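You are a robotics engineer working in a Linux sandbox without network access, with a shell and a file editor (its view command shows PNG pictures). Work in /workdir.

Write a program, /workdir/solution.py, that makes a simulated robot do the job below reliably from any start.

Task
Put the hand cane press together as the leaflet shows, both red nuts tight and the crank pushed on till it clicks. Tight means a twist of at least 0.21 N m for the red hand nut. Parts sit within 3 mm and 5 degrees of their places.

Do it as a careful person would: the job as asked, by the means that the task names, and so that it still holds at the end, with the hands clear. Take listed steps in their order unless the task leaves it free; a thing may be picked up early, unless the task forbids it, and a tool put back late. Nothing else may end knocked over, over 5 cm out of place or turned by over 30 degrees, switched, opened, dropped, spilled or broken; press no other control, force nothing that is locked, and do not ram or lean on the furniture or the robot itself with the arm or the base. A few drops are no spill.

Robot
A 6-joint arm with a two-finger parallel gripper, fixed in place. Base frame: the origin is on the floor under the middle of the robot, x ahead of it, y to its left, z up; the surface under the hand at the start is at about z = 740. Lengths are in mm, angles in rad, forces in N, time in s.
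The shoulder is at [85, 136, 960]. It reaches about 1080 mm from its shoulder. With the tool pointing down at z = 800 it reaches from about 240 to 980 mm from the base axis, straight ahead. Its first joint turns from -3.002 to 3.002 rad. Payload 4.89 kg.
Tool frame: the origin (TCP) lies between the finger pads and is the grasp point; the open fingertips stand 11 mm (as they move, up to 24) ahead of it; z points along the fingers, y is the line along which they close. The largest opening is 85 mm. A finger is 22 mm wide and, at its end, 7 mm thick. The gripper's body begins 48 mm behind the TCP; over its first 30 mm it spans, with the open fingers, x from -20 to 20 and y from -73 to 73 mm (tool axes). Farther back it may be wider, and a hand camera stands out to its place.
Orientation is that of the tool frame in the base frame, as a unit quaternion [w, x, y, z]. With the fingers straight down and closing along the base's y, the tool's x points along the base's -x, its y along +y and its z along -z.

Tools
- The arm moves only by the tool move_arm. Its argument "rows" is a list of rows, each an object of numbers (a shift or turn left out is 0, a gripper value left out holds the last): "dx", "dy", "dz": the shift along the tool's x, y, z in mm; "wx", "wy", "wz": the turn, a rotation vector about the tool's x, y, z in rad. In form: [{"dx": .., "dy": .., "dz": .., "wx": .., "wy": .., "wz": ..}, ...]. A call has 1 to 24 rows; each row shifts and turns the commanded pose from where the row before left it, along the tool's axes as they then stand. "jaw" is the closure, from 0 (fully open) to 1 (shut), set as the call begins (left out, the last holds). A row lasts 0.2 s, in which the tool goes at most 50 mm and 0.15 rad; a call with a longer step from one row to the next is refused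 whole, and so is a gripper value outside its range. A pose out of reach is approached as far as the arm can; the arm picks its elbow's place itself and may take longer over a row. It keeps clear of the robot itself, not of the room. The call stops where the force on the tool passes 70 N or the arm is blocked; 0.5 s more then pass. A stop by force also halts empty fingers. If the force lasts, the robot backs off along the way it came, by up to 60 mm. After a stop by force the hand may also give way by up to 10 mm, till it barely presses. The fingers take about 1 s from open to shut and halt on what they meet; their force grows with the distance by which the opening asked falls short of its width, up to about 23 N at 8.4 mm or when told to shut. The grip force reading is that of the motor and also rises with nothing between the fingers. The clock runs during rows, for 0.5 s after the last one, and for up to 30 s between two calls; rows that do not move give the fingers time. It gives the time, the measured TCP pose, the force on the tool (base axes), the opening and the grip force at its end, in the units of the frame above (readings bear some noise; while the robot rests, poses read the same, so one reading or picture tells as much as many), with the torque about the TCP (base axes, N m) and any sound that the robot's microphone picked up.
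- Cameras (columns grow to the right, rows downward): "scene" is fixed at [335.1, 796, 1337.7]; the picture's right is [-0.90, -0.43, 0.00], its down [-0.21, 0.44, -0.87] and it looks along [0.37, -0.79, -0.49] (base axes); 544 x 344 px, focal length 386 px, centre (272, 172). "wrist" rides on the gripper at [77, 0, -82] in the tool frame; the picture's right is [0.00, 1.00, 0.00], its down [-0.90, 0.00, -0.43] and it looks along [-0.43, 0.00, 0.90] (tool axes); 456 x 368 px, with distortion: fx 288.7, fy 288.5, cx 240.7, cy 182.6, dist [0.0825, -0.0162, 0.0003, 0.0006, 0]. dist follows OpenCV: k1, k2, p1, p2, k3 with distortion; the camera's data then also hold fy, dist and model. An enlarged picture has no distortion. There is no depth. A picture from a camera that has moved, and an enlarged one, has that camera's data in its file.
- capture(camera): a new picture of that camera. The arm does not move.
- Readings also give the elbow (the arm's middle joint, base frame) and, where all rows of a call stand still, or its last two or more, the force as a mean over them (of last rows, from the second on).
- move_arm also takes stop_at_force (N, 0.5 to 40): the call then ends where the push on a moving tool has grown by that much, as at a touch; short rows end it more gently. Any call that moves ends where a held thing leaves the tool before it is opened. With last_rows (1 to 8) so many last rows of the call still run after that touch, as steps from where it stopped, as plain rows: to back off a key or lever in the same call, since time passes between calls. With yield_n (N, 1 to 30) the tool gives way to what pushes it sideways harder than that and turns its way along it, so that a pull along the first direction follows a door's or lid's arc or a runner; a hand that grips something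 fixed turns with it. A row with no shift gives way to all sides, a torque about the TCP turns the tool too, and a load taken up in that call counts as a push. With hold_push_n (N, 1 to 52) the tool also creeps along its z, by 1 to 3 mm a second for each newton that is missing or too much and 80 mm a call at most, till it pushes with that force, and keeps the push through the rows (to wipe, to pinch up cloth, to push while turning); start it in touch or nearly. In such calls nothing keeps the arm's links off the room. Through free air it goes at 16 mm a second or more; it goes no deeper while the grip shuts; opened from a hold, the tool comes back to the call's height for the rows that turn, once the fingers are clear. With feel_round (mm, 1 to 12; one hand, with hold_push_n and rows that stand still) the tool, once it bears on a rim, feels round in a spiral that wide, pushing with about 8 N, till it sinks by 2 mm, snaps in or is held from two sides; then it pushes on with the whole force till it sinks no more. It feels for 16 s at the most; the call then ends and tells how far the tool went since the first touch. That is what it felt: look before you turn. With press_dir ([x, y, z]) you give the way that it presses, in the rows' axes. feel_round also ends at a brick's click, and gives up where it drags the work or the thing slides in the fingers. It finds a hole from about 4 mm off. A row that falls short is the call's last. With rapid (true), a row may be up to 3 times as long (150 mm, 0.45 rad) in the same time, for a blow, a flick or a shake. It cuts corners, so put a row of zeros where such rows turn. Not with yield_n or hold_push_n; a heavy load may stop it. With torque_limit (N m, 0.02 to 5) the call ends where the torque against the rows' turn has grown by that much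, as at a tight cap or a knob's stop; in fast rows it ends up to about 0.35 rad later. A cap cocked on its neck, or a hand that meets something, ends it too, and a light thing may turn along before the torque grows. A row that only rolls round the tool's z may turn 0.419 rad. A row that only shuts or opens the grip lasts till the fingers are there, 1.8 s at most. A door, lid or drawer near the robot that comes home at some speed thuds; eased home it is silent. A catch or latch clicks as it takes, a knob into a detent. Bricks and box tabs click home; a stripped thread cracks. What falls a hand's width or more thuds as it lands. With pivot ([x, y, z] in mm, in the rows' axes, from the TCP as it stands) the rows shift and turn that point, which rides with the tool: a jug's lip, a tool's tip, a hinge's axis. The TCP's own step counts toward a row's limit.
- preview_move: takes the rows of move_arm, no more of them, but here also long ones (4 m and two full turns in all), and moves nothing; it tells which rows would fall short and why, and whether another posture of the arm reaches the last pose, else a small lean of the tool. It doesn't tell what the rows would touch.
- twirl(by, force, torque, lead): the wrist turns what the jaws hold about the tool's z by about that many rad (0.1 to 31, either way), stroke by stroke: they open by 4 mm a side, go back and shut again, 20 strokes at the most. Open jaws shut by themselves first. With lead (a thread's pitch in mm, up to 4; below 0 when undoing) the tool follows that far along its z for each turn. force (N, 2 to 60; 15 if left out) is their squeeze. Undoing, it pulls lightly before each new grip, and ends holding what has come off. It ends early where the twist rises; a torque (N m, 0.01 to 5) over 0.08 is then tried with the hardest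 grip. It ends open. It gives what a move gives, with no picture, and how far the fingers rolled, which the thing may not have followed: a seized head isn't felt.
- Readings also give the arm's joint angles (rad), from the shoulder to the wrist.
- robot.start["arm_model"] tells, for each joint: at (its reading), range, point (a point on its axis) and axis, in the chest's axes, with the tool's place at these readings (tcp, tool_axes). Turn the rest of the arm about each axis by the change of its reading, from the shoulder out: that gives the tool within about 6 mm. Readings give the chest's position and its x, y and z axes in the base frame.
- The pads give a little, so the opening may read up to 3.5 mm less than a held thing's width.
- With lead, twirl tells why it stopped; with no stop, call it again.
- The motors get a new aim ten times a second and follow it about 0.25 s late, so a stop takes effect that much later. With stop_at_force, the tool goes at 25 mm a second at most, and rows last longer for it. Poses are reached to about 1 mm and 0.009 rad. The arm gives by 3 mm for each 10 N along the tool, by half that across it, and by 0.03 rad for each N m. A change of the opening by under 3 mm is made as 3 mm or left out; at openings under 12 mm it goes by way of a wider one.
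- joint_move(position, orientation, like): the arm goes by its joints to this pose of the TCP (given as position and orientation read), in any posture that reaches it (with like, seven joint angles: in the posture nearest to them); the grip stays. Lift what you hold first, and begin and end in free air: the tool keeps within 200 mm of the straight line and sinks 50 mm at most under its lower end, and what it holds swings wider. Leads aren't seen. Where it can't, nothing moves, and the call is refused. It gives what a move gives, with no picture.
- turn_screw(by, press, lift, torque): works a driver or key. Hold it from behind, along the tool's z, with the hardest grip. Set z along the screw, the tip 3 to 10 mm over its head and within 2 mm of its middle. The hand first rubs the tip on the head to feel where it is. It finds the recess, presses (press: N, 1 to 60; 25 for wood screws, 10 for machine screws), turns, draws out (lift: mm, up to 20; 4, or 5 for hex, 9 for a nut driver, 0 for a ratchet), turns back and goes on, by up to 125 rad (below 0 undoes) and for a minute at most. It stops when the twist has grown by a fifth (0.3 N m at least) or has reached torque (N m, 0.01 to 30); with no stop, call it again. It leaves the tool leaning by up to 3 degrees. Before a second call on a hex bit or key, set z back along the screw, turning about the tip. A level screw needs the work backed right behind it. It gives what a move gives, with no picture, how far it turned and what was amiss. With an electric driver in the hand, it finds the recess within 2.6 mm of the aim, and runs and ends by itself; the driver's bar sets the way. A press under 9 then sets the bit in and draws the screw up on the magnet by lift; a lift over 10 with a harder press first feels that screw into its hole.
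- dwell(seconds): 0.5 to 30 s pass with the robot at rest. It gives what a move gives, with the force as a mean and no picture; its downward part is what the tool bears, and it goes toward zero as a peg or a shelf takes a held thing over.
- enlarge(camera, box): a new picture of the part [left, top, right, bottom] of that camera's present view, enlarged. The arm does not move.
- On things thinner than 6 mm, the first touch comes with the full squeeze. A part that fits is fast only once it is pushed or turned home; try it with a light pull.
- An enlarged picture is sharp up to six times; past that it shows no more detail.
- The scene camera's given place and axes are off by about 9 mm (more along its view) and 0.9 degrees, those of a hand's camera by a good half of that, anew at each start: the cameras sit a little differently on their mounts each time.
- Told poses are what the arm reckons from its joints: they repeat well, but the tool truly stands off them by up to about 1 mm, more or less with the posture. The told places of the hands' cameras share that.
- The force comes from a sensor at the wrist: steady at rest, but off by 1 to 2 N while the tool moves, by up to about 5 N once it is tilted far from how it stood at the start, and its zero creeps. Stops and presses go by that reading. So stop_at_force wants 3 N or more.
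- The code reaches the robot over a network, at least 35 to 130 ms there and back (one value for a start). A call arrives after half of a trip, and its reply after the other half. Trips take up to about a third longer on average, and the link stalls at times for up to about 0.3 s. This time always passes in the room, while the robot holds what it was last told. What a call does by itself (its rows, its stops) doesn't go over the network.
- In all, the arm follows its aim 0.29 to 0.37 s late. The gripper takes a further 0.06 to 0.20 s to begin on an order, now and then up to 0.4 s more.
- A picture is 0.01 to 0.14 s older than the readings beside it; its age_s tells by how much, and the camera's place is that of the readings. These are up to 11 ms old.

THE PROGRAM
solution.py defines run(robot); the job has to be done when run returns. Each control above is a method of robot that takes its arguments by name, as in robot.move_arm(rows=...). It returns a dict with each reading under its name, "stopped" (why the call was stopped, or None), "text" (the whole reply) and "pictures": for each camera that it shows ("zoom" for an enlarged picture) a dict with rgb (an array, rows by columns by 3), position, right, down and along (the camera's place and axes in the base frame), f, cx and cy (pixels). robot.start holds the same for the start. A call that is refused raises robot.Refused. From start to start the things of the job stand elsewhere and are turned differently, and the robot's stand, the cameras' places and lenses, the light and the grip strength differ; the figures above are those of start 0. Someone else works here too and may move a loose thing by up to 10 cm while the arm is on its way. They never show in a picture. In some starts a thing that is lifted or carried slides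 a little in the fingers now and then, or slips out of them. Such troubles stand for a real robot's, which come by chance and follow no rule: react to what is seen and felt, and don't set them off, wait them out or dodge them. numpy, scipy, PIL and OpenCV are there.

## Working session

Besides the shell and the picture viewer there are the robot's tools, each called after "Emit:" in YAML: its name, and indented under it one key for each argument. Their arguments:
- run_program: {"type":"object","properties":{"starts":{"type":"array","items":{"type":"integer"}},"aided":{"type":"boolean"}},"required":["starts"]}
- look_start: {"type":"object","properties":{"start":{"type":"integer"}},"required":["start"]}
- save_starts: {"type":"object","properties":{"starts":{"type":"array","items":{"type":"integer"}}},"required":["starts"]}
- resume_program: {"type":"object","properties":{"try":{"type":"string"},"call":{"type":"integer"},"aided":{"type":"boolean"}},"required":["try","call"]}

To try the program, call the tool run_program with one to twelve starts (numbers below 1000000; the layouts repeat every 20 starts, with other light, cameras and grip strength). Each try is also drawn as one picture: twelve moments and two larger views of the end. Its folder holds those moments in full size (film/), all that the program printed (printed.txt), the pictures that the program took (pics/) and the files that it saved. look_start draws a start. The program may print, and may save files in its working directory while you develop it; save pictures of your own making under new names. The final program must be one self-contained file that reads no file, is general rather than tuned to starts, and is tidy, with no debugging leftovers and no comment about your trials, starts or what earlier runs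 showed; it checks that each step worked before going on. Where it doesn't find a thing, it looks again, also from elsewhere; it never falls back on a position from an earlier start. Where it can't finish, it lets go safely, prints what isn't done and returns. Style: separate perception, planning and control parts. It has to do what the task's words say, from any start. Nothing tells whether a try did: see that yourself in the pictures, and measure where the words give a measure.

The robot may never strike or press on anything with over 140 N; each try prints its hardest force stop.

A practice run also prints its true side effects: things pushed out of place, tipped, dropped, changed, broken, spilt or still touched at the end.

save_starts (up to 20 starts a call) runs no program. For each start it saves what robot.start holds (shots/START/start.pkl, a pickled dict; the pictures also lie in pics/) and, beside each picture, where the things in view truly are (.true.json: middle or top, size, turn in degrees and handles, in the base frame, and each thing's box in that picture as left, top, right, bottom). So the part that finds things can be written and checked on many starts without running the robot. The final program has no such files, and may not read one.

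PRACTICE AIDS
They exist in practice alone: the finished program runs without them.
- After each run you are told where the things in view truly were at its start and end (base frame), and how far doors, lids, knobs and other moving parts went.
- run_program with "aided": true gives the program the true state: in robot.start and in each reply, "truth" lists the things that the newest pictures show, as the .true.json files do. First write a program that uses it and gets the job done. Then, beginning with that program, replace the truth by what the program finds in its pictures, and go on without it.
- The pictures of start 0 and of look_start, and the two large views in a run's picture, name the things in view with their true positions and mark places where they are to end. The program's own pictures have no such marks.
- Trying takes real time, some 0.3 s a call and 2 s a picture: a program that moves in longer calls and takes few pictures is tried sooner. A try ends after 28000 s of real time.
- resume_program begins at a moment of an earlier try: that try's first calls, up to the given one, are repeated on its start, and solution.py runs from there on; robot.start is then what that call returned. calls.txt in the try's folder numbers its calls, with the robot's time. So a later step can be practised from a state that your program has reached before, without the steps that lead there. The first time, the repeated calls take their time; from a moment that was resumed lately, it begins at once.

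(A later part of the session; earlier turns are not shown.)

View /workdir/start0/pics/000_scene.png

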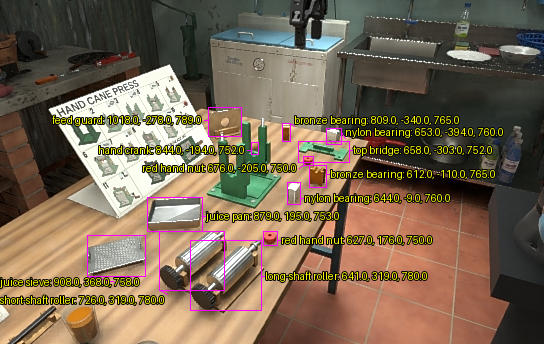

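View /workdir/start0/pics/000_wrist.png

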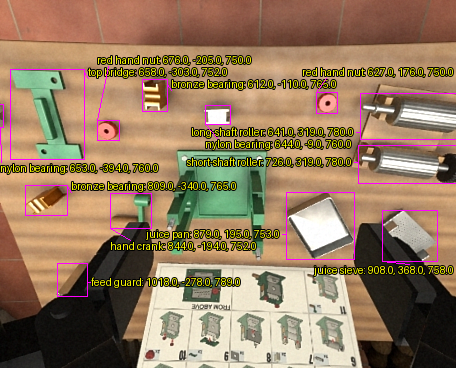

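```bash
cd /workdir && ls -la v pics runs/00*/ | head -120; cat shots/0/pics/000_scene.true.json | head -c 3500; cat dev/mos.py dev/pk.py dev/m_parts.py
```

```text
pics:
total 8
drwxr-xr-x 2 agent agent 4096 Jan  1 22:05 .
drwxr-xr-x 9 agent agent 4096 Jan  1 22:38 ..

runs/002_start0/:
total 3216
drwxr-xr-x 4 agent agent    4096 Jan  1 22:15 .
drwxr-xr-x 8 agent agent    4096 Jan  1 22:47 ..
-rw-r--r-- 1 agent agent      97 Jan  1  1970 calls.txt
drwxr-xr-x 2 agent agent    4096 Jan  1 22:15 film
-rw-r--r-- 1 agent agent 1143733 Jan  1  1970 film.png
drwxr-xr-x 2 agent agent    4096 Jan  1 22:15 pics
-rw-r--r-- 1 agent agent    4372 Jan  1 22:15 printed.txt
-rw-r--r-- 1 agent agent    2996 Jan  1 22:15 solution.py
-rw-r--r-- 1 agent agent  512752 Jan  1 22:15 z0.pkl
-rw-r--r-- 1 agent agent  512752 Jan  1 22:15 z1.pkl
-rw-r--r-- 1 agent agent  512752 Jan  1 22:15 z2.pkl
-rw-r--r-- 1 agent agent  563896 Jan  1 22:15 z3.pkl

runs/003_start0/:
total 1656
drwxr-xr-x 4 agent agent    4096 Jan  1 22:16 .
drwxr-xr-x 8 agent agent    4096 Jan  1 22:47 ..
-rw-r--r-- 1 agent agent     265 Jan  1  1970 calls.txt
drwxr-xr-x 2 agent agent    4096 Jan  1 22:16 film
-rw-r--r-- 1 agent agent 1147504 Jan  1  1970 film.png
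drwxr-xr-x 2 agent agent    4096 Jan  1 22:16 pics
-rw-r--r-- 1 agent agent     164 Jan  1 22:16 printed.txt
-rw-r--r-- 1 agent agent    3201 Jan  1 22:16 solution.py
-rw-r--r-- 1 agent agent  512752 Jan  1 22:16 z.pkl

runs/004_start0/:
total 15844
drwxr-xr-x 4 agent agent    4096 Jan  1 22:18 .
drwxr-xr-x 8 agent agent    4096 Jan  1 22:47 ..
-rw-r--r-- 1 agent agent    1054 Jan  1  1970 calls.txt
-rw-r--r-- 1 agent agent  512752 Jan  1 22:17 f0.pkl
-rw-r--r-- 1 agent agent  512752 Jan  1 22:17 f1.pkl
-rw-r--r-- 1 agent agent  512879 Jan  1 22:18 f10.pkl
-rw-r--r-- 1 agent agent  512879 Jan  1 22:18 f11.pkl
-rw-r--r-- 1 agent agent  512879 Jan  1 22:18 f12.pkl
-rw-r--r-- 1 agent agent  512879 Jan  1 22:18 f13.pkl
-rw-r--r-- 1 agent agent  512879 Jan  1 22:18 f14.pkl
-rw-r--r-- 1 agent agent  512879 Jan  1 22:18 f15.pkl
-rw-r--r-- 1 agent agent  512879 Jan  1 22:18 f16.pkl
-rw-r--r-- 1 agent agent  512879 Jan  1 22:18 f17.pkl
-rw-r--r-- 1 agent agent  512879 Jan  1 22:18 f18.pkl
-rw-r--r-- 1 agent agent  512752 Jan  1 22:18 f19.pkl
-rw-r--r-- 1 agent agent  512752 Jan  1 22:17 f2.pkl
-rw-r--r-- 1 agent agent  512620 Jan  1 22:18 f20.pkl
-rw-r--r-- 1 agent agent  512877 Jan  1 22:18 f21.pkl
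-rw-r--r-- 1 agent agent  512877 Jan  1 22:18 f22.pkl
-rw-r--r-- 1 agent agent  512877 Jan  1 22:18 f23.pkl
-rw-r--r-- 1 agent agent  512877 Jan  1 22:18 f24.pkl
-rw-r--r-- 1 agent agent  512877 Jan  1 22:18 f25.pkl
-rw-r--r-- 1 agent agent  512877 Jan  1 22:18 f26.pkl
-rw-r--r-- 1 agent agent  512877 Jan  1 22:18 f27.pkl
-rw-r--r-- 1 agent agent  512879 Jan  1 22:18 f3.pkl
-rw-r--r-- 1 agent agent  512879 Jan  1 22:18 f4.pkl
-rw-r--r-- 1 agent agent  512879 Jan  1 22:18 f5.pkl
-rw-r--r-- 1 agent agent  512747 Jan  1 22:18 f6.pkl
-rw-r--r-- 1 agent agent  512747 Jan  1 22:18 f7.pkl
-rw-r--r-- 1 agent agent  512747 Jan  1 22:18 f8.pkl
-rw-r--r-- 1 agent agent  512879 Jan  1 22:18 f9.pkl
drwxr-xr-x 2 agent agent    4096 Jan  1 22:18 film
-rw-r--r-- 1 agent agent 1741905 Jan  1  1970 film.png
drwxr-xr-x 2 agent agent    4096 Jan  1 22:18 pics
-rw-r--r-- 1 agent agent    1607 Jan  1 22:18 printed.txt
-rw-r--r-- 1 agent agent    3807 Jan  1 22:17 solution.py

runs/005_start0/:
total 24068
drwxr-xr-x 4 agent agent    4096 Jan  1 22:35 .
drwxr-xr-x 8 agent agent    4096 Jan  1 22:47 ..
-rw-r--r-- 1 agent agent  512745 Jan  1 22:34 bridge0.pkl
-rw-r--r-- 1 agent agent  512620 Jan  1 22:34 bridge1.pkl
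-rw-r--r-- 1 agent agent  512745 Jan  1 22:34 bridge2.pkl
-rw-r--r-- 1 agent agent  512745 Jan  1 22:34 bridge3.pkl
-rw-r--r-- 1 agent agent  512745 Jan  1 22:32 bronze0.pkl
-rw-r--r-- 1 agent agent  512620 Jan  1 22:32 bronze1.pkl
-rw-r--r-- 1 agent agent  512745 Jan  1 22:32 bronze2.pkl
-rw-r--r-- 1 agent agent  512620 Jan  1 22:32 bronze3.pkl
-rw-r--r-- 1 agent agent    5216 Jan  1  1970 calls.txt
-rw-r--r-- 1 agent agent  512877 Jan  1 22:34 crank0.pkl
-rw-r--r-- 1 agent agent  512877 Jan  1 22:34 crank1.pkl
-rw-r--r-- 1 agent agent  512877 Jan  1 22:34 crank2.pkl
-rw-r--r-- 1 agent agent  512877 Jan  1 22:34 crank3.pkl
-rw-r--r-- 1 agent agent  512879 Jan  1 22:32 f0.pkl
-rw-r--r-- 1 agent agent  512879 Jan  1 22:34 f1.pkl
-rw-r--r-- 1 agent agent  512877 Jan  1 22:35 f2.pkl
drwxr-xr-x 2 agent agent    4096 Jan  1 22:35 film
-rw-r--r-- 1 agent agent 1886995 Jan  1  1970 film.png
-rw-r--r-- 1 agent agent  512877 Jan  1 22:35 guard0.pkl
-rw-r--r-- 1 agent agent  512877 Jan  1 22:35 guard1.pkl
-rw-r--r-- 1 agent agent  512877 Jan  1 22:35 guard2.pkl
-rw-r--r-- 1 agent agent  512877 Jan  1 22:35 guard3.pkl
-rw-r--r-- 1 agent agent  513003 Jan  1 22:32 nut0.pkl
-rw-r--r-- 1 agent agent  512871 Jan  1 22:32 nut1.pkl
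-rw-r--r-- 1 agent agent  512871 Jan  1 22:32 nut2.pkl
-rw-r--r-- 1 agent agent  512879 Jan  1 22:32 nylon0.pkl
-rw-r--r-- 1 agent agent  512747 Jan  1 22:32 nylon1.pkl
-rw-r--r-- 1 agent agent  512747 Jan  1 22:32 nylon2.pkl
-rw-r--r-- 1 agent agent  512879 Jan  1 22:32 nylon3.pkl
-rw-r--r-- 1 agent agent  513011 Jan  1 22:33 pan0.pkl
-rw-r--r-- 1 agent agent  513003 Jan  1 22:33 pan1.pkl
-rw-r--r-- 1 agent agent  513011 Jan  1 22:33 pan2.pkl
drwxr-xr-x 2 agent agent    4096 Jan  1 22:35 pics
-rw-r--r-- 1 agent agent   14218 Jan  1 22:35 printed.txt
-rw-r--r-- 1 agent agent  513003 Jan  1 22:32 roll0.pkl
-rw-r--r-- 1 agent agent  513003 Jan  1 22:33 roll1.pkl
-rw-r--r-- 1 agent agent  513003 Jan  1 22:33 roll2.pkl
-rw-r--r-- 1 agent agent  513003 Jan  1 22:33 roll3.pkl
-rw-r--r-- 1 agent agent  513003 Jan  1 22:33 rollA.pkl
-rw-r--r-- 1 agent agent  513003 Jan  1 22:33 rollA1.pkl
-rw-r--r-- 1 agent agent  513003 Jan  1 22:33 rollA2.pkl
-rw-r--r-- 1 agent agent  513003 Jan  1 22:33 rollB.pkl
-rw-r--r-- 1 agent agent  513003 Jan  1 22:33 rollB1.pkl
-rw-r--r-- 1 agent agent  513003 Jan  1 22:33 rollB2.pkl
-rw-r--r-- 1 agent agent  513003 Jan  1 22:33 rollC.pkl
{"time_s": 0.0, "things": [{"name": "juice pan", "centre": [879.0, 195.0, 753.0], "size": [96.0, 124.0, 26.0], "yaw": -59.0, "tilt": 0, "foot_top_z": [740.0, 766.0], "box": [147, 197, 202, 231]}, {"name": "juice sieve", "centre": [908.0, 368.0, 758.0], "size": [86.0, 114.0, 36.0], "yaw": -42.0, "tilt": 0, "foot_top_z": [740.0, 776.0], "box": [87, 235, 145, 276]}, {"name": "long-shaft roller", "centre": [641.0, 319.0, 780.0], "size": [49.0, 49.0, 187.0], "yaw": 172.0, "tilt": 90, "foot_top_z": [753.0, 806.0], "box": [190, 240, 261, 310]}, {"name": "short-shaft roller", "centre": [726.0, 319.0, 780.0], "size": [49.0, 49.0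, 162.0], "yaw": 172.0, "tilt": 90, "foot_top_z": [753.0, 806.0], "box": [159, 231, 224, 290]}, {"name": "bronze bearing", "centre": [809.0, -340.0, 765.0], "size": [23.0, 40.0, 50.0], "yaw": 25.0, "tilt": 0, "foot_top_z": [740.0, 790.0], "box": [282, 123, 290, 141]}, {"name": "nylon bearing", "centre": [644.0, -9.0, 760.0], "size": [23.0, 40.0, 40.0], "yaw": 1.0, "tilt": 0, "foot_top_z": [740.0, 780.0], "box": [287, 182, 300, 204]}, {"name": "bronze bearing", "centre": [612.0, -110.0, 765.0], "size": [23.0, 40.0, 50.0], "yaw": -92.0, "tilt": 0, "foot_top_z": [740.0, 790.0], "box": [309, 165, 326, 187]}, {"name": "nylon bearing", "centre": [653.0, -394.0, 760.0], "size": [23.0, 40.0, 40.0], "yaw": 71.0, "tilt": 0, "foot_top_z": [740.0, 780.0], "box": [326, 128, 341, 144]}, {"name": "top bridge", "centre": [658.0, -303.0, 752.0], "size": [152.0, 74.0, 24.0], "yaw": 180.0, "tilt": 0, "foot_top_z": [740.0, 764.0], "box": [298, 141, 349, 162]}, {"name": "feed guard", "centre": [1018.0, -278.0, 789.0], "size": [122.0, 4.0, 86.0], "yaw": -126.0, "tilt": 0, "foot_top_z": [746.0, 832.0], "box": [208, 107, 241, 136]}, {"name": "red hand nut", "centre": [627.0, 176.0, 750.0], "size": [32.0, 32.0, 20.0], "yaw": -70.0, "tilt": 0, "foot_top_z": [740.0, 760.0], "box": [263, 231, 277, 245]}, {"name": "red hand nut", "centre": [676.0, -205.0, 750.0], "size": [32.0, 32.0, 20.0], "yaw": -8.0, "tilt": 0, "foot_top_z": [740.0, 760.0], "box": [303, 156, 313, 165]}, {"name": "hand crank", "centre": [844.0, -194.0, 752.0], "size": [24.0, 80.0, 76.0], "yaw": -145.0, "tilt": 90, "foot_top_z": [740.0, 764.0], "box": [251, 142, 258, 154]}]}import sys,glob
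from PIL import Image, ImageDraw
def mos(files,out,n=4,rot=0,scale=1.0):
    ims=[Image.open(f).convert('RGB') for f in files]
    if rot: ims=[i.rotate(rot) for i in ims]
    if scale!=1: ims=[i.resize((int(i.width*scale),int(i.height*scale)),Image.LANCZOS) for i in ims]
    w=max(i.width for i in ims);h=max(i.height for i in ims)
    M=Image.new('RGB',(w*min(n,len(ims)),h*((len(ims)+n-1)//n)))
    for k,(im,f) in enumerate(zip(ims,files)):
        ImageDraw.Draw(im).text((3,3),f.split('/')[-1][:-4],fill=(255,0,255)); M.paste(im,((k%n)*w,(k//n)*h))
    M.save(out)
if __name__=='__main__':
    out,n,rot,scale=sys.argv[1],int(sys.argv[2]),int(sys.argv[3]),float(sys.argv[4]); mos(sys.argv[5:],out,n,rot,scale)
import sys,pickle,numpy as np
from PIL import Image, ImageDraw
def show(run,names,out,n=4,scale=1.):
    ims=[]
    for nm in names:
        o=pickle.load(open(f'{run}/{nm}.pkl','rb')); p=list(o['pictures'].values())[0]
        im=Image.fromarray(p['rgb']).rotate(180)
        im=im.resize((int(im.width*scale),int(im.height*scale)),Image.LANCZOS); ImageDraw.Draw(im).text((3,3),nm,fill=(255,0,255)); ims.append(im)
    w=max(i.width for i in ims);h=max(i.height for i in ims)
    M=Image.new('RGB',(w*min(n,len(ims)),h*((len(ims)+n-1)//n)))
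    for k,im in enumerate(ims): M.paste(im,((k%n)*w,(k//n)*h))
    M.save(out)
if __name__=='__main__': show(sys.argv[1],sys.argv[5:],sys.argv[2],int(sys.argv[3]),float(sys.argv[4]))
exec(open('/workdir/dev/measure.py').read())
m=pickle.load(open('dev/frame2.pkl','rb'))[1]
R='/workdir/runs/005_start0/'
def L(*n): return [load_pkl(R+k+'.pkl') for k in n]
def at(x,y,deg,z=740): return shift(x,y,z)@spin(Z,np.radians(deg))
def bearing(d):
    S=Shape(); g=type('o',(),d)
    S.box((-g.t,g.t),(-g.b,g.b),(g.z0,g.h))
    for s in (-1,1):
        for t in (-1,1): S.box(sorted((s*g.fi,s*g.t)),sorted((t*g.b,t*g.w)),(g.z0,g.h))
        S.ring((s*g.t,0,g.n0),0,g.nr,(0.4,np.pi-0.4))
        if g.topn: S.ring((s*g.t,0,g.n1),0,g.nr,(np.pi+0.4,2*np.pi-0.4))
    return S
def nut(d):
    S=Shape(); g=type('o',(),d)
    S.rod((0,0),2,g.z1,g.h,g.r,(0,g.bev),rims=False); S.rod((0,0),2,0,g.z1,g.r0); S.ring((0,0,g.h),2,g.hole); S.ring((0,0,g.z1),2,g.r); return S
def roller(d):
    S=Shape(); g=type('o',(),d)
    S.rod((0,0),1,-g.L,g.L,g.r,(g.bev,g.bev)); S.rod((0,0),1,g.L,g.g0,g.sr); S.rod((0,0),1,g.g0,g.g1,g.gr)
    if g.long:
        S.rod((0,0),1,-g.c0,-g.L,g.sr); S.rod((0,0),1,-g.c1,-g.c0,g.cr,(g.cb,g.cb)); S.rod((0,0),1,-g.e,-g.c1,g.er,(g.eb,0))
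    else: S.rod((0,0),1,-g.e,-g.L,g.sr,(g.eb,0))
    return S
def rr(a,b,r):
    t=np.linspace(0,np.pi/2,5); return np.vstack([np.c_[sx*(a-r)+r*np.cos(t+k*np.pi/2),sy*(b-r)+r*np.sin(t+k*np.pi/2)] for k,(sx,sy) in enumerate([(1,1),(-1,1),(-1,-1),(1,-1)])])
def pan(d):
    S=Shape(); g=type('o',(),d)
    S.prism(rr(g.a,g.b,g.r),2,g.z0,g.h); S.trace(np.c_[rr(g.a-g.w,g.b-g.w,g.r-g.w),np.full(20,g.h)]); return S
def sieve(d):
    S=Shape(); g=type('o',(),d)
    S.box((-g.a,g.a),(-g.b,g.b),(g.z0,g.z1))
    for s in(-1,1):
        S.box((-g.ta,g.ta),sorted((s*g.t0,s*g.t1)),(g.z1,g.h))
        S.box(sorted((s*(g.f1-3),s*g.f1)),(-g.fl,g.fl),(0,g.z0))
    return S
def bridge(d):
    S=Shape(); g=type('o',(),d)
    S.box((-g.e0,g.e0),(-g.w,g.w),(0,g.t)); S.box((-g.rl,g.rl),(-g.rw,g.rw),(g.t,g.h))
    for s in(-1,1):
        S.box(sorted((s*g.e0,s*g.e1)),(-g.b,g.b),(0,g.t)); S.ring((s*g.hx,-s*g.hy,g.t),2,g.hr)
    return S
def crank(d):
    S=Shape(); g=type('o',(),d)
    S.rod((0,0),1,-g.hl,0,g.hr,(g.hb,0)); S.ring((0,0,0),1,g.bore)
    S.box((g.hr-2,g.al),(-g.a1,-g.a0),(-g.aw,g.aw)); S.rod((0,g.arm),1,-g.w1,-g.w0,g.wr,(g.wb,g.wb)); return S
def guard(d):
    S=Shape(); g=type('o',(),d)
    S.box((-g.a,g.a),(-g.t,g.t),(g.z0,g.h))
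    S.box((-g.sa,g.sa),(-g.sb,g.sb),(0,g.sz))
    for s in(-1,1):
        S.ring((0,s*g.t,g.hz),1,g.hr); S.box((-g.sa,g.sa),sorted((s*g.j0,s*g.j1)),(g.sz,g.jz))
    return S
J={
'bronze':(L('bronze0','bronze1','bronze2','bronze3'),bearing,dict(t=11.5,b=14.5,z0=0,h=50,fi=8.7,w=20,n0=0,n1=50,nr=7,topn=1),at(612,-110,-92),(0,1,5),['topn']),
'nylon':(L('nylon0','nylon1','nylon2','nylon3'),bearing,dict(t=11.5,b=14.5,z0=0,h=40,fi=8.7,w=20,n0=0,n1=50,nr=7,topn=0),at(644,-9,1),(0,1,5),['topn','n1']),
'nut':(L('nut0','nut1','nut2'),nut,dict(z1=7,h=20,r=15.5,bev=1.7,r0=9,hole=4.3),at(627,176,0),(0,1),[]),
'long':(L('roll0','roll1','roll2','roll3','rollA','rollA1','rollA2','rollB','rollB1','rollB2','rollC'),roller,dict(L=50,r=23,bev=2,g0=76,g1=90,gr=26,sr=6,long=1,c0=76,c1=80,cr=10,cb=1.2,e=98,er=5.5,eb=1.5),at(641,319,-8,780)@shift(0,4.5,0),(0,1,2,5),['long']),
'short':(L('roll0','roll1','roll2','roll3','rollB'),roller,dict(L=50,r=23,bev=2,g0=76,g1=90,gr=26,sr=6,long=0,e=73,eb=1.5),at(726,319,-8,780)@shift(0,-8,0),(0,1,2,5),['long']),
'pan':(L('pan0','pan1','pan2'),pan,dict(a=48,b=62,r=9,z0=0,h=26,w=1.2),at(879,195,-59),(0,1,5),[]),
'sieve':(L('sieve0','sieve1','sieve2','sieve3'),sieve,dict(a=43,b=57,z0=14,z1=16,ta=15,t0=49,t1=52,h=36,f1=38,fl=50),at(908,368,-42),(0,1,5),[]),
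'bridge':(L('bridge0','bridge1','bridge2','bridge3'),bridge,dict(e0=48,e1=76,w=15,t=8,rl=35,rw=7,h=24,b=37,hx=62,hy=26,hr=5),at(658,-303,0),(0,1,5),[]),
'crank':(L('crank0','crank1','crank2','crank3'),crank,dict(hl=26,hr=12,hb=2,bore=7,al=66,a0=15,a1=23,aw=7,arm=56,w0=24,w1=76,wr=12,wb=3),at(844,-194,-145+180-38,752)@shift(-28,38,0),(0,1,2,5),[]),
'guard':(L('guard0','guard1','guard2','guard3'),guard,dict(a=61,t=2,z0=6,h=92,sa=45,sb=20,sz=6,hz=49,hr=15,j0=2.5,j1=12,jz=26),at(1018,-278,-126),(0,1,5),[]),
}
if __name__=='__main__':
  ims=[]
  for k in sys.argv[2:]:
    vs,b,d,T,dof,fix=J[k]; pv=None; print('==',k)
    if sys.argv[1]=='fit':
        free=[q for q in d if q not in fix]
        T,_,_,pv=solve(vs,b,d,[],T,dof,m,sigs=(8,6,4),sp=1,per_view=0.05,verbose=False)
        T,_,d,pv=solve(vs,b,d,free,T,dof,m,sigs=(8,6,5,4,3,2,2,1.5,1.5,1.2),sp=0.7,per_view=0.15)
    sel=list(range(len(vs)))[:4] if k!='long' else [0,5,6,10]
    overlay([vs[i] for i in sel],b(d),T,m,'v/t.png',None if pv is None else pv[sel],sp=0.8); ims.append(np.array(Image.open('v/t.png')))
  Image.fromarray(np.vstack(ims)).save('v/a.png')
```

```bash
cd /workdir && ls v runs/003_start0/pics; python3 dev/pk.py runs/005_start0 v/a.png 4 0.8 f0 f1 f2 crank0 crank1 crank2 guard0 guard1 guard2 roll0 roll1 rollA1 pan0 sieve0 bronze0 nylon0; python3 dev/mos.py v/b.png 3 0 1.2 $(ls runs/003_start0/pics/*zoom*.png | head -9)
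```

```text
runs/003_start0/pics:
000_scene.json
000_scene.png
000_wrist.json
000_wrist.png
002_zoom.json
002_zoom.png
003_zoom.json
003_zoom.png
004_zoom.json
004_zoom.png
005_zoom.json
005_zoom.png
006_zoom.json
006_zoom.png
007_zoom.json
007_zoom.png
008_zoom.json
008_zoom.png
009_zoom.json
009_zoom.png
011_wrist.json
011_wrist.png
012_zoom.json
012_zoom.png
013_zoom.json
013_zoom.png
014_zoom.json
014_zoom.png
015_zoom.json
015_zoom.png
016_zoom.json
016_zoom.png

v:
a.png
all_scene_0.png
all_scene_1.png
all_wrist_0.png
all_wrist_1.png
b.png
c.png
d.png
l1.png
l2.png
l3.png
s0_scene.png
s0_wrist.png
t.png
```

View /workdir/v/a.png

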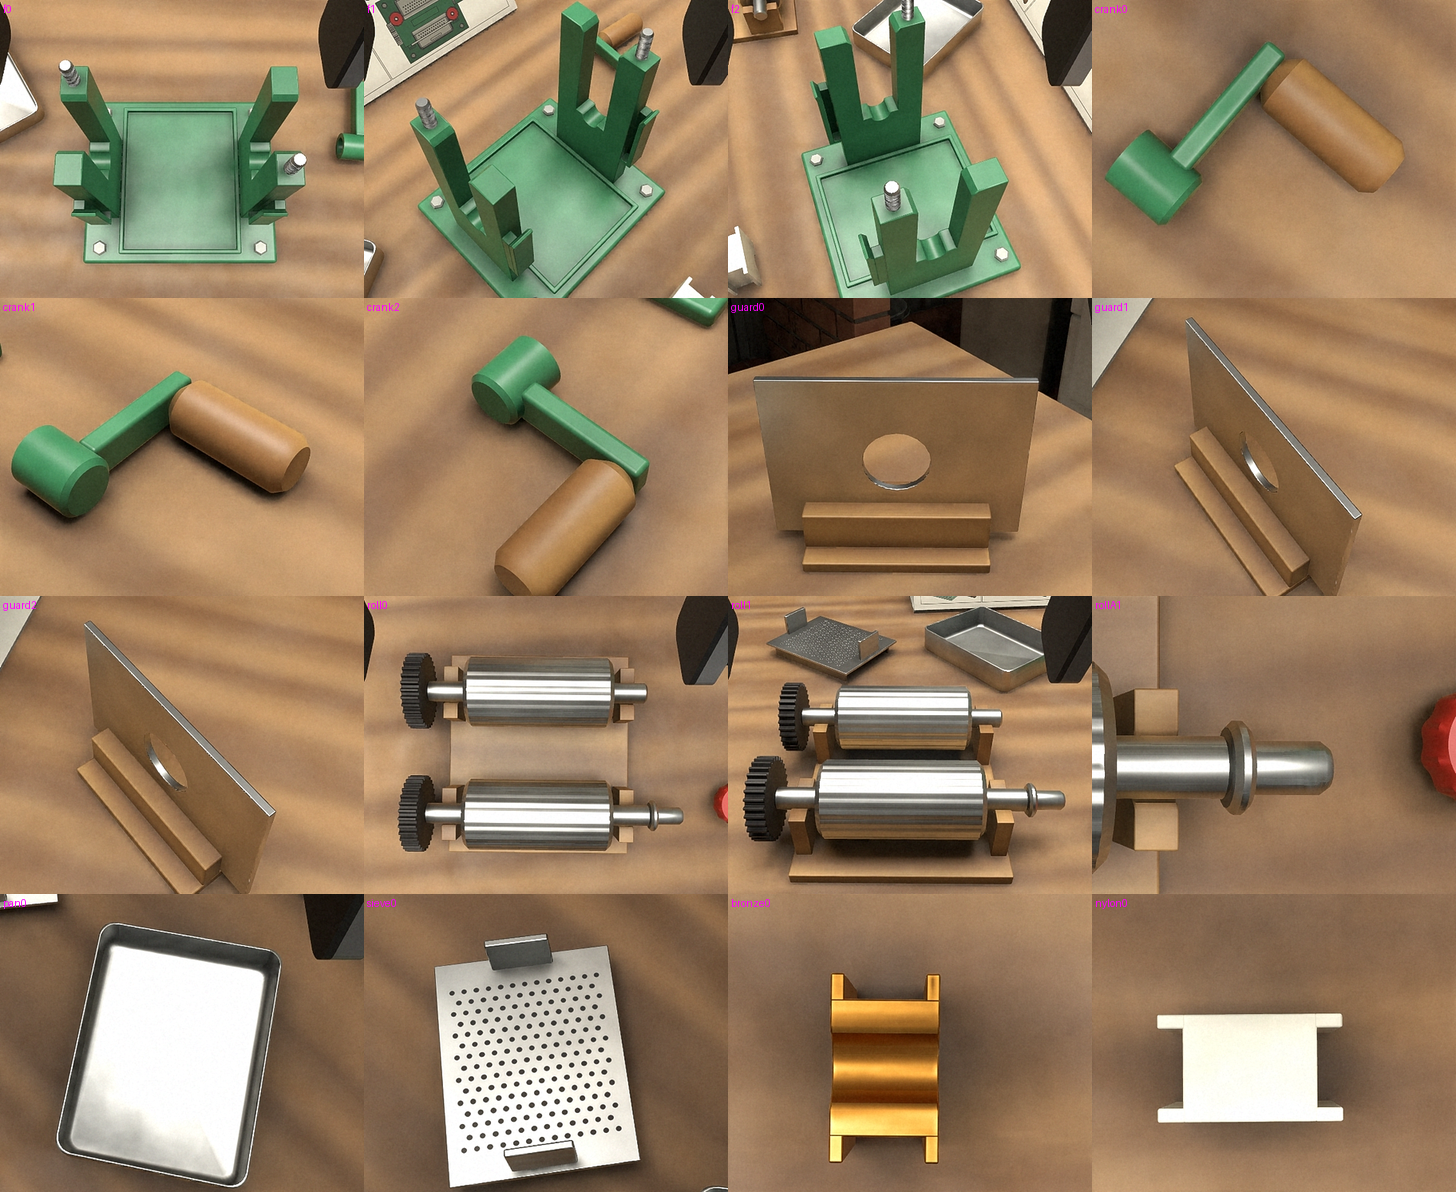

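View /workdir/v/b.png

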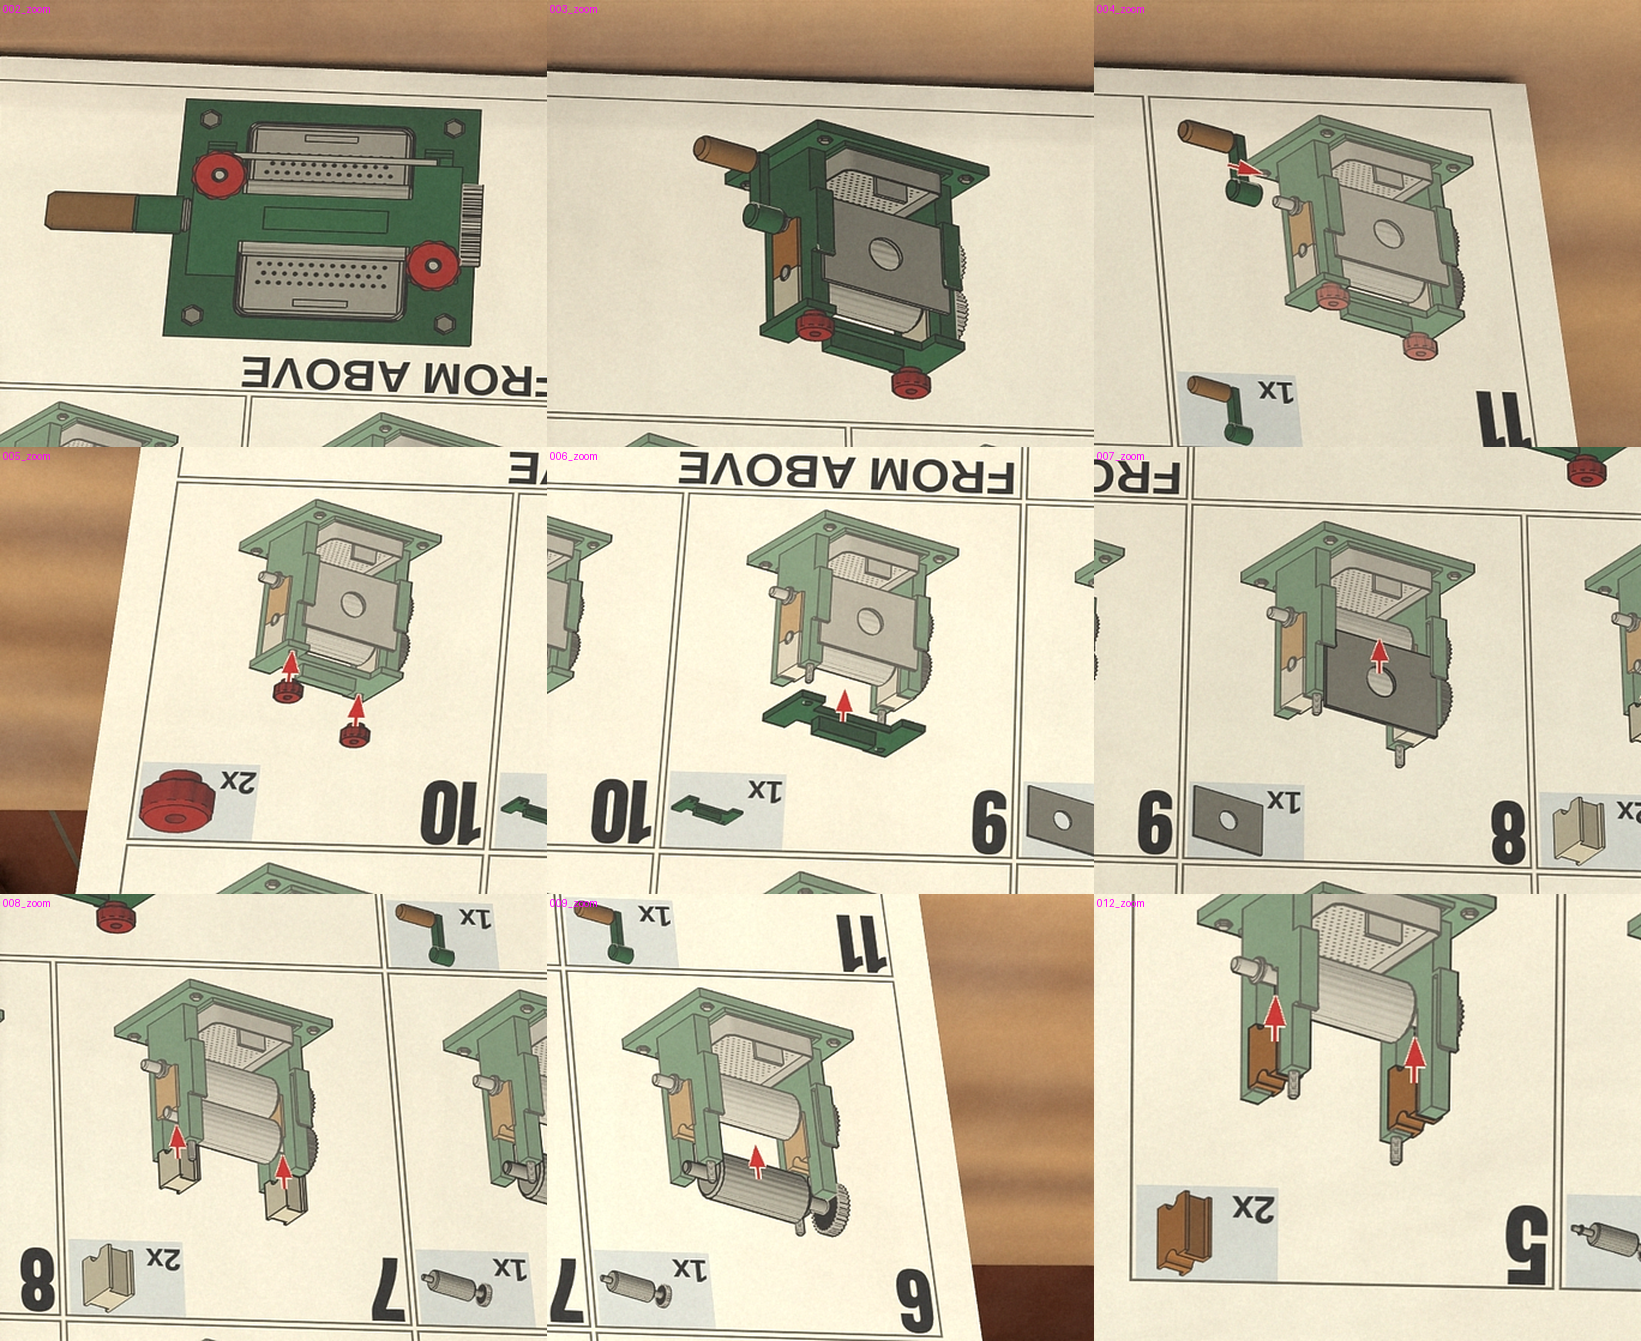

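```bash
cd /workdir && cat > dev/t3.py <<'E'
import pickle,numpy as np,json
np.set_printoptions(precision=3,suppress=True,linewidth=170)
for s in (0,7,11):
    st=pickle.load(open(f'shots/{s}/start.pkl','rb'))
    if s==0:
        print(st.keys()); m=st['arm_model']; print(m if not isinstance(m,dict) else {k:v for k,v in m.items()})
        print({k:v for k,v in st['pictures']['wrist'].items() if k!='rgb'})
for s in range(20):
    st=pickle.load(open(f'shots/{s}/start.pkl','rb')); w=st['pictures']['wrist']
    print(s,st['position'],st['chest position'],st['joint angles'],round(w['f']),round(w['cx']),round(w['cy']),w['rgb'].shape,st['pictures']['scene']['rgb'].shape)
o=pickle.load(open('runs/005_start0/nut0.pkl','rb')); print({k:v for k,v in o['pictures']['zoom'].items() if k!='rgb'}, o['text'])
for k in ('002_zoom','003_zoom','009_zoom'): print(open(f'runs/003_start0/pics/{k}.json').read())
E
python3 dev/t3.py
```

```text
dict_keys(['stopped', 'text', 'clock', 'position', 'orientation', 'contact_force', 'moment', 'gripper_width', 'grasp_force', 'joint angles', 'elbow', 'chest position', 'chest axes', 'pictures', 'arm_model'])
{'at': [-0.17994, 0.09913, 0.0, 1.38893, 1.48807, 1.57097, -0.17959], 'range': [[-2.96706, 2.96706], [-1.65806, 1.95477], [0.0, 0.0], [0.03491, 2.86234], [-1.15192, 4.76475], [-2.96706, 2.96706], [-3.05433, 3.05433]], 'point': [[60.0, 0.0, 0.0], [84.7, 135.8, 0.0], [84.7, 135.8, 0.0], [102.6, -0.6, 422.9], [487.0, -70.5, 455.3], [509.7, 54.4, 455.3], [608.1, 36.5, 355.3]], 'axis': [[0.0, 0.0, 1.0], [0.1789, 0.9839, 0.0], [0.0, 0.0, 0.0], [0.1789, 0.9839, 0.0], [-0.1789, -0.9839, 0.0], [-0.9839, 0.1789, 0.0001], [-0.0002, -0.0002, -1.0]], 'slides': [False, False, False, False, False, False, False], 'tcp': [608.1, 36.5, 213.2], 'tool_axes': [[-1.0,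 0.0002, 0.0002], [0.0002, 1.0, -0.0002], [-0.0002, -0.0002, -1.0]]}
{'position': array([ 530.5,   36.7, 1255.3]), 'right': array([ 0.001,  1.   , -0.001]), 'down': array([ 0.903, -0.001,  0.43 ]), 'along': array([ 0.43 , -0.001, -0.903]), 'f': 288.7, 'cx': 240.7, 'cy': 182.6, 'fy': 288.5, 'dist': array([ 0.083, -0.016,  0.   ,  0.001,  0.   ]), 'model': 'radial', 'age_s': 0.041}
0 [608.0, 36.5, 1173.2] [-0.1, -0.1, 959.8] [-0.18, 0.099, 0.0, 1.389, 1.489, 1.571, -0.18] 289 241 183 (368, 456, 3) (344, 544, 3)
1 [393.7, -317.7, 1100.1] [-0.1, 0.0, 960.0] [-1.056, -0.115, 0.0, 1.789, 1.672, 1.571, -1.056] 289 241 183 (368, 456, 3) (344, 544, 3)
2 [326.5, -351.3, 1174.1] [0.1, 0.2, 960.1] [-1.23, -0.166, 0.0, 1.642, 1.477, 1.571, -1.229] 289 241 183 (368, 456, 3) (344, 544, 3)
3 [558.4, -47.9, 1100.2] [-0.2, -0.1, 960.0] [-0.367, -0.017, 0.0, 1.696, 1.679, 1.571, -0.367] 289 241 183 (368, 456, 3) (344, 544, 3)
4 [481.5, -240.3, 1140.3] [0.0, 0.0, 960.1] [-0.796, -0.061, 0.0, 1.635, 1.576, 1.573, -0.796] 289 241 183 (368, 456, 3) (344, 544, 3)
5 [384.0, 205.6, 1083.5] [0.1, -0.0, 960.2] [0.209, -0.312, 0.0, 1.983, 1.672, 1.571, 0.208] 289 241 183 (368, 456, 3) (344, 544, 3)
6 [419.2, -469.3, 1108.9] [0.1, 0.1, 960.0] [-1.147, 0.199, 0.0, 1.436, 1.637, 1.571, -1.147] 289 241 183 (368, 456, 3) (344, 544, 3)
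7 [529.4, 11.1, 1129.1] [-0.1, 0.0, 959.9] [-0.265, -0.099, 0.0, 1.7, 1.6, 1.571, -0.265] 289 241 183 (368, 456, 3) (344, 544, 3)
8 [579.4, -157.6, 1142.0] [0.0, 0.2, 959.9] [-0.543, 0.082, 0.0, 1.487, 1.567, 1.571, -0.545] 289 241 183 (368, 456, 3) (344, 544, 3)
9 [635.5, -3.1, 1116.7] [-0.0, 0.2, 960.1] [-0.241, 0.161, 0.0, 1.463, 1.623, 1.571, -0.239] 289 241 183 (368, 456, 3) (344, 544, 3)
10 [607.3, 167.2, 1130.0] [0.1, -0.0, 960.0] [0.061, 0.152, 0.0, 1.438, 1.59, 1.571, 0.061] 289 241 183 (368, 456, 3) (344, 544, 3)
11 [35.8, 605.0, 1092.9] [0.1, -0.1, 959.9] [1.388, 0.239, 0.0, 1.429, 1.669, 1.571, 1.388] 289 241 183 (368, 456, 3) (344, 544, 3)
12 [382.1, -368.7, 1135.0] [-0.1, 0.0, 960.1] [-1.129, -0.051, 0.0, 1.641, 1.59, 1.571, -1.129] 289 241 183 (368, 456, 3) (344, 544, 3)
13 [548.2, -298.4, 1102.0] [-0.0, -0.1, 960.2] [-0.785, 0.155, 0.0, 1.506, 1.662, 1.571, -0.785] 289 241 183 (368, 456, 3) (344, 544, 3)
14 [457.6, 220.8, 1134.0] [0.1, -0.0, 960.2] [0.208, -0.136, 0.0, 1.719, 1.585, 1.571, 0.208] 289 241 183 (368, 456, 3) (344, 544, 3)
15 [560.7, -170.2, 1137.2] [-0.1, 0.3, 959.8] [-0.585, 0.047, 0.0, 1.538, 1.583, 1.571, -0.585] 289 241 183 (368, 456, 3) (344, 544, 3)
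16 [457.1, 283.0, 1113.1] [0.1, 0.0, 960.0] [0.34, -0.052, 0.0, 1.698, 1.648, 1.571, 0.342] 289 241 183 (368, 456, 3) (344, 544, 3)
17 [560.2, 27.2, 1106.4] [-0.0, 0.0, 959.9] [-0.216, -0.019, 0.0, 1.682, 1.665, 1.571, -0.216] 289 241 183 (368, 456, 3) (344, 544, 3)
18 [619.6, -82.0, 1157.7] [-0.0, 0.1, 960.0] [-0.386, 0.136, 0.0, 1.386, 1.522, 1.571, -0.386] 289 241 183 (368, 456, 3) (344, 544, 3)
19 [520.9, 92.4, 1150.1] [0.1, 0.3, 960.0] [-0.093, -0.099, 0.0, 1.648, 1.55, 1.569, -0.093] 289 241 183 (368, 456, 3) (344, 544, 3)
{'position': array([622.1, 176.4, 990.8]), 'right': array([0.006, 1.   , 0.004]), 'down': array([ 1.   , -0.006,  0.016]), 'along': array([ 0.016,  0.004, -1.   ]), 'f': 1824.0, 'cx': 244.8, 'cy': 186.6, 'age_s': 0.024} 6.32 times; it has an f, cx and cy of its own
{"position": [799.7, 20.4, 1150.5], "right": [0.0012, 1.0, -0.0023], "down": [0.7107, 0.0007, 0.7035], "along": [0.7035, -0.0025, -0.7107], "f": 1332.0, "cx": 482.2, "cy": 551.5, "age_s": 0.028}
{"position": [799.7, 20.4, 1150.4], "right": [0.0012, 1.0, -0.0023], "down": [0.7103, 0.0007, 0.7039], "along": [0.7039, -0.0024, -0.7103], "f": 1401.1, "cx": -20.6, "cy": 570.5, "age_s": 0.035}
{"position": [799.6, 20.4, 1150.2], "right": [0.0014, 1.0, -0.0019], "down": [0.7087, 0.0004, 0.7055], "along": [0.7055, -0.0023, -0.7087], "f": 1416.3, "cx": -540.8, "cy": 273.6, "age_s": 0.045}
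```

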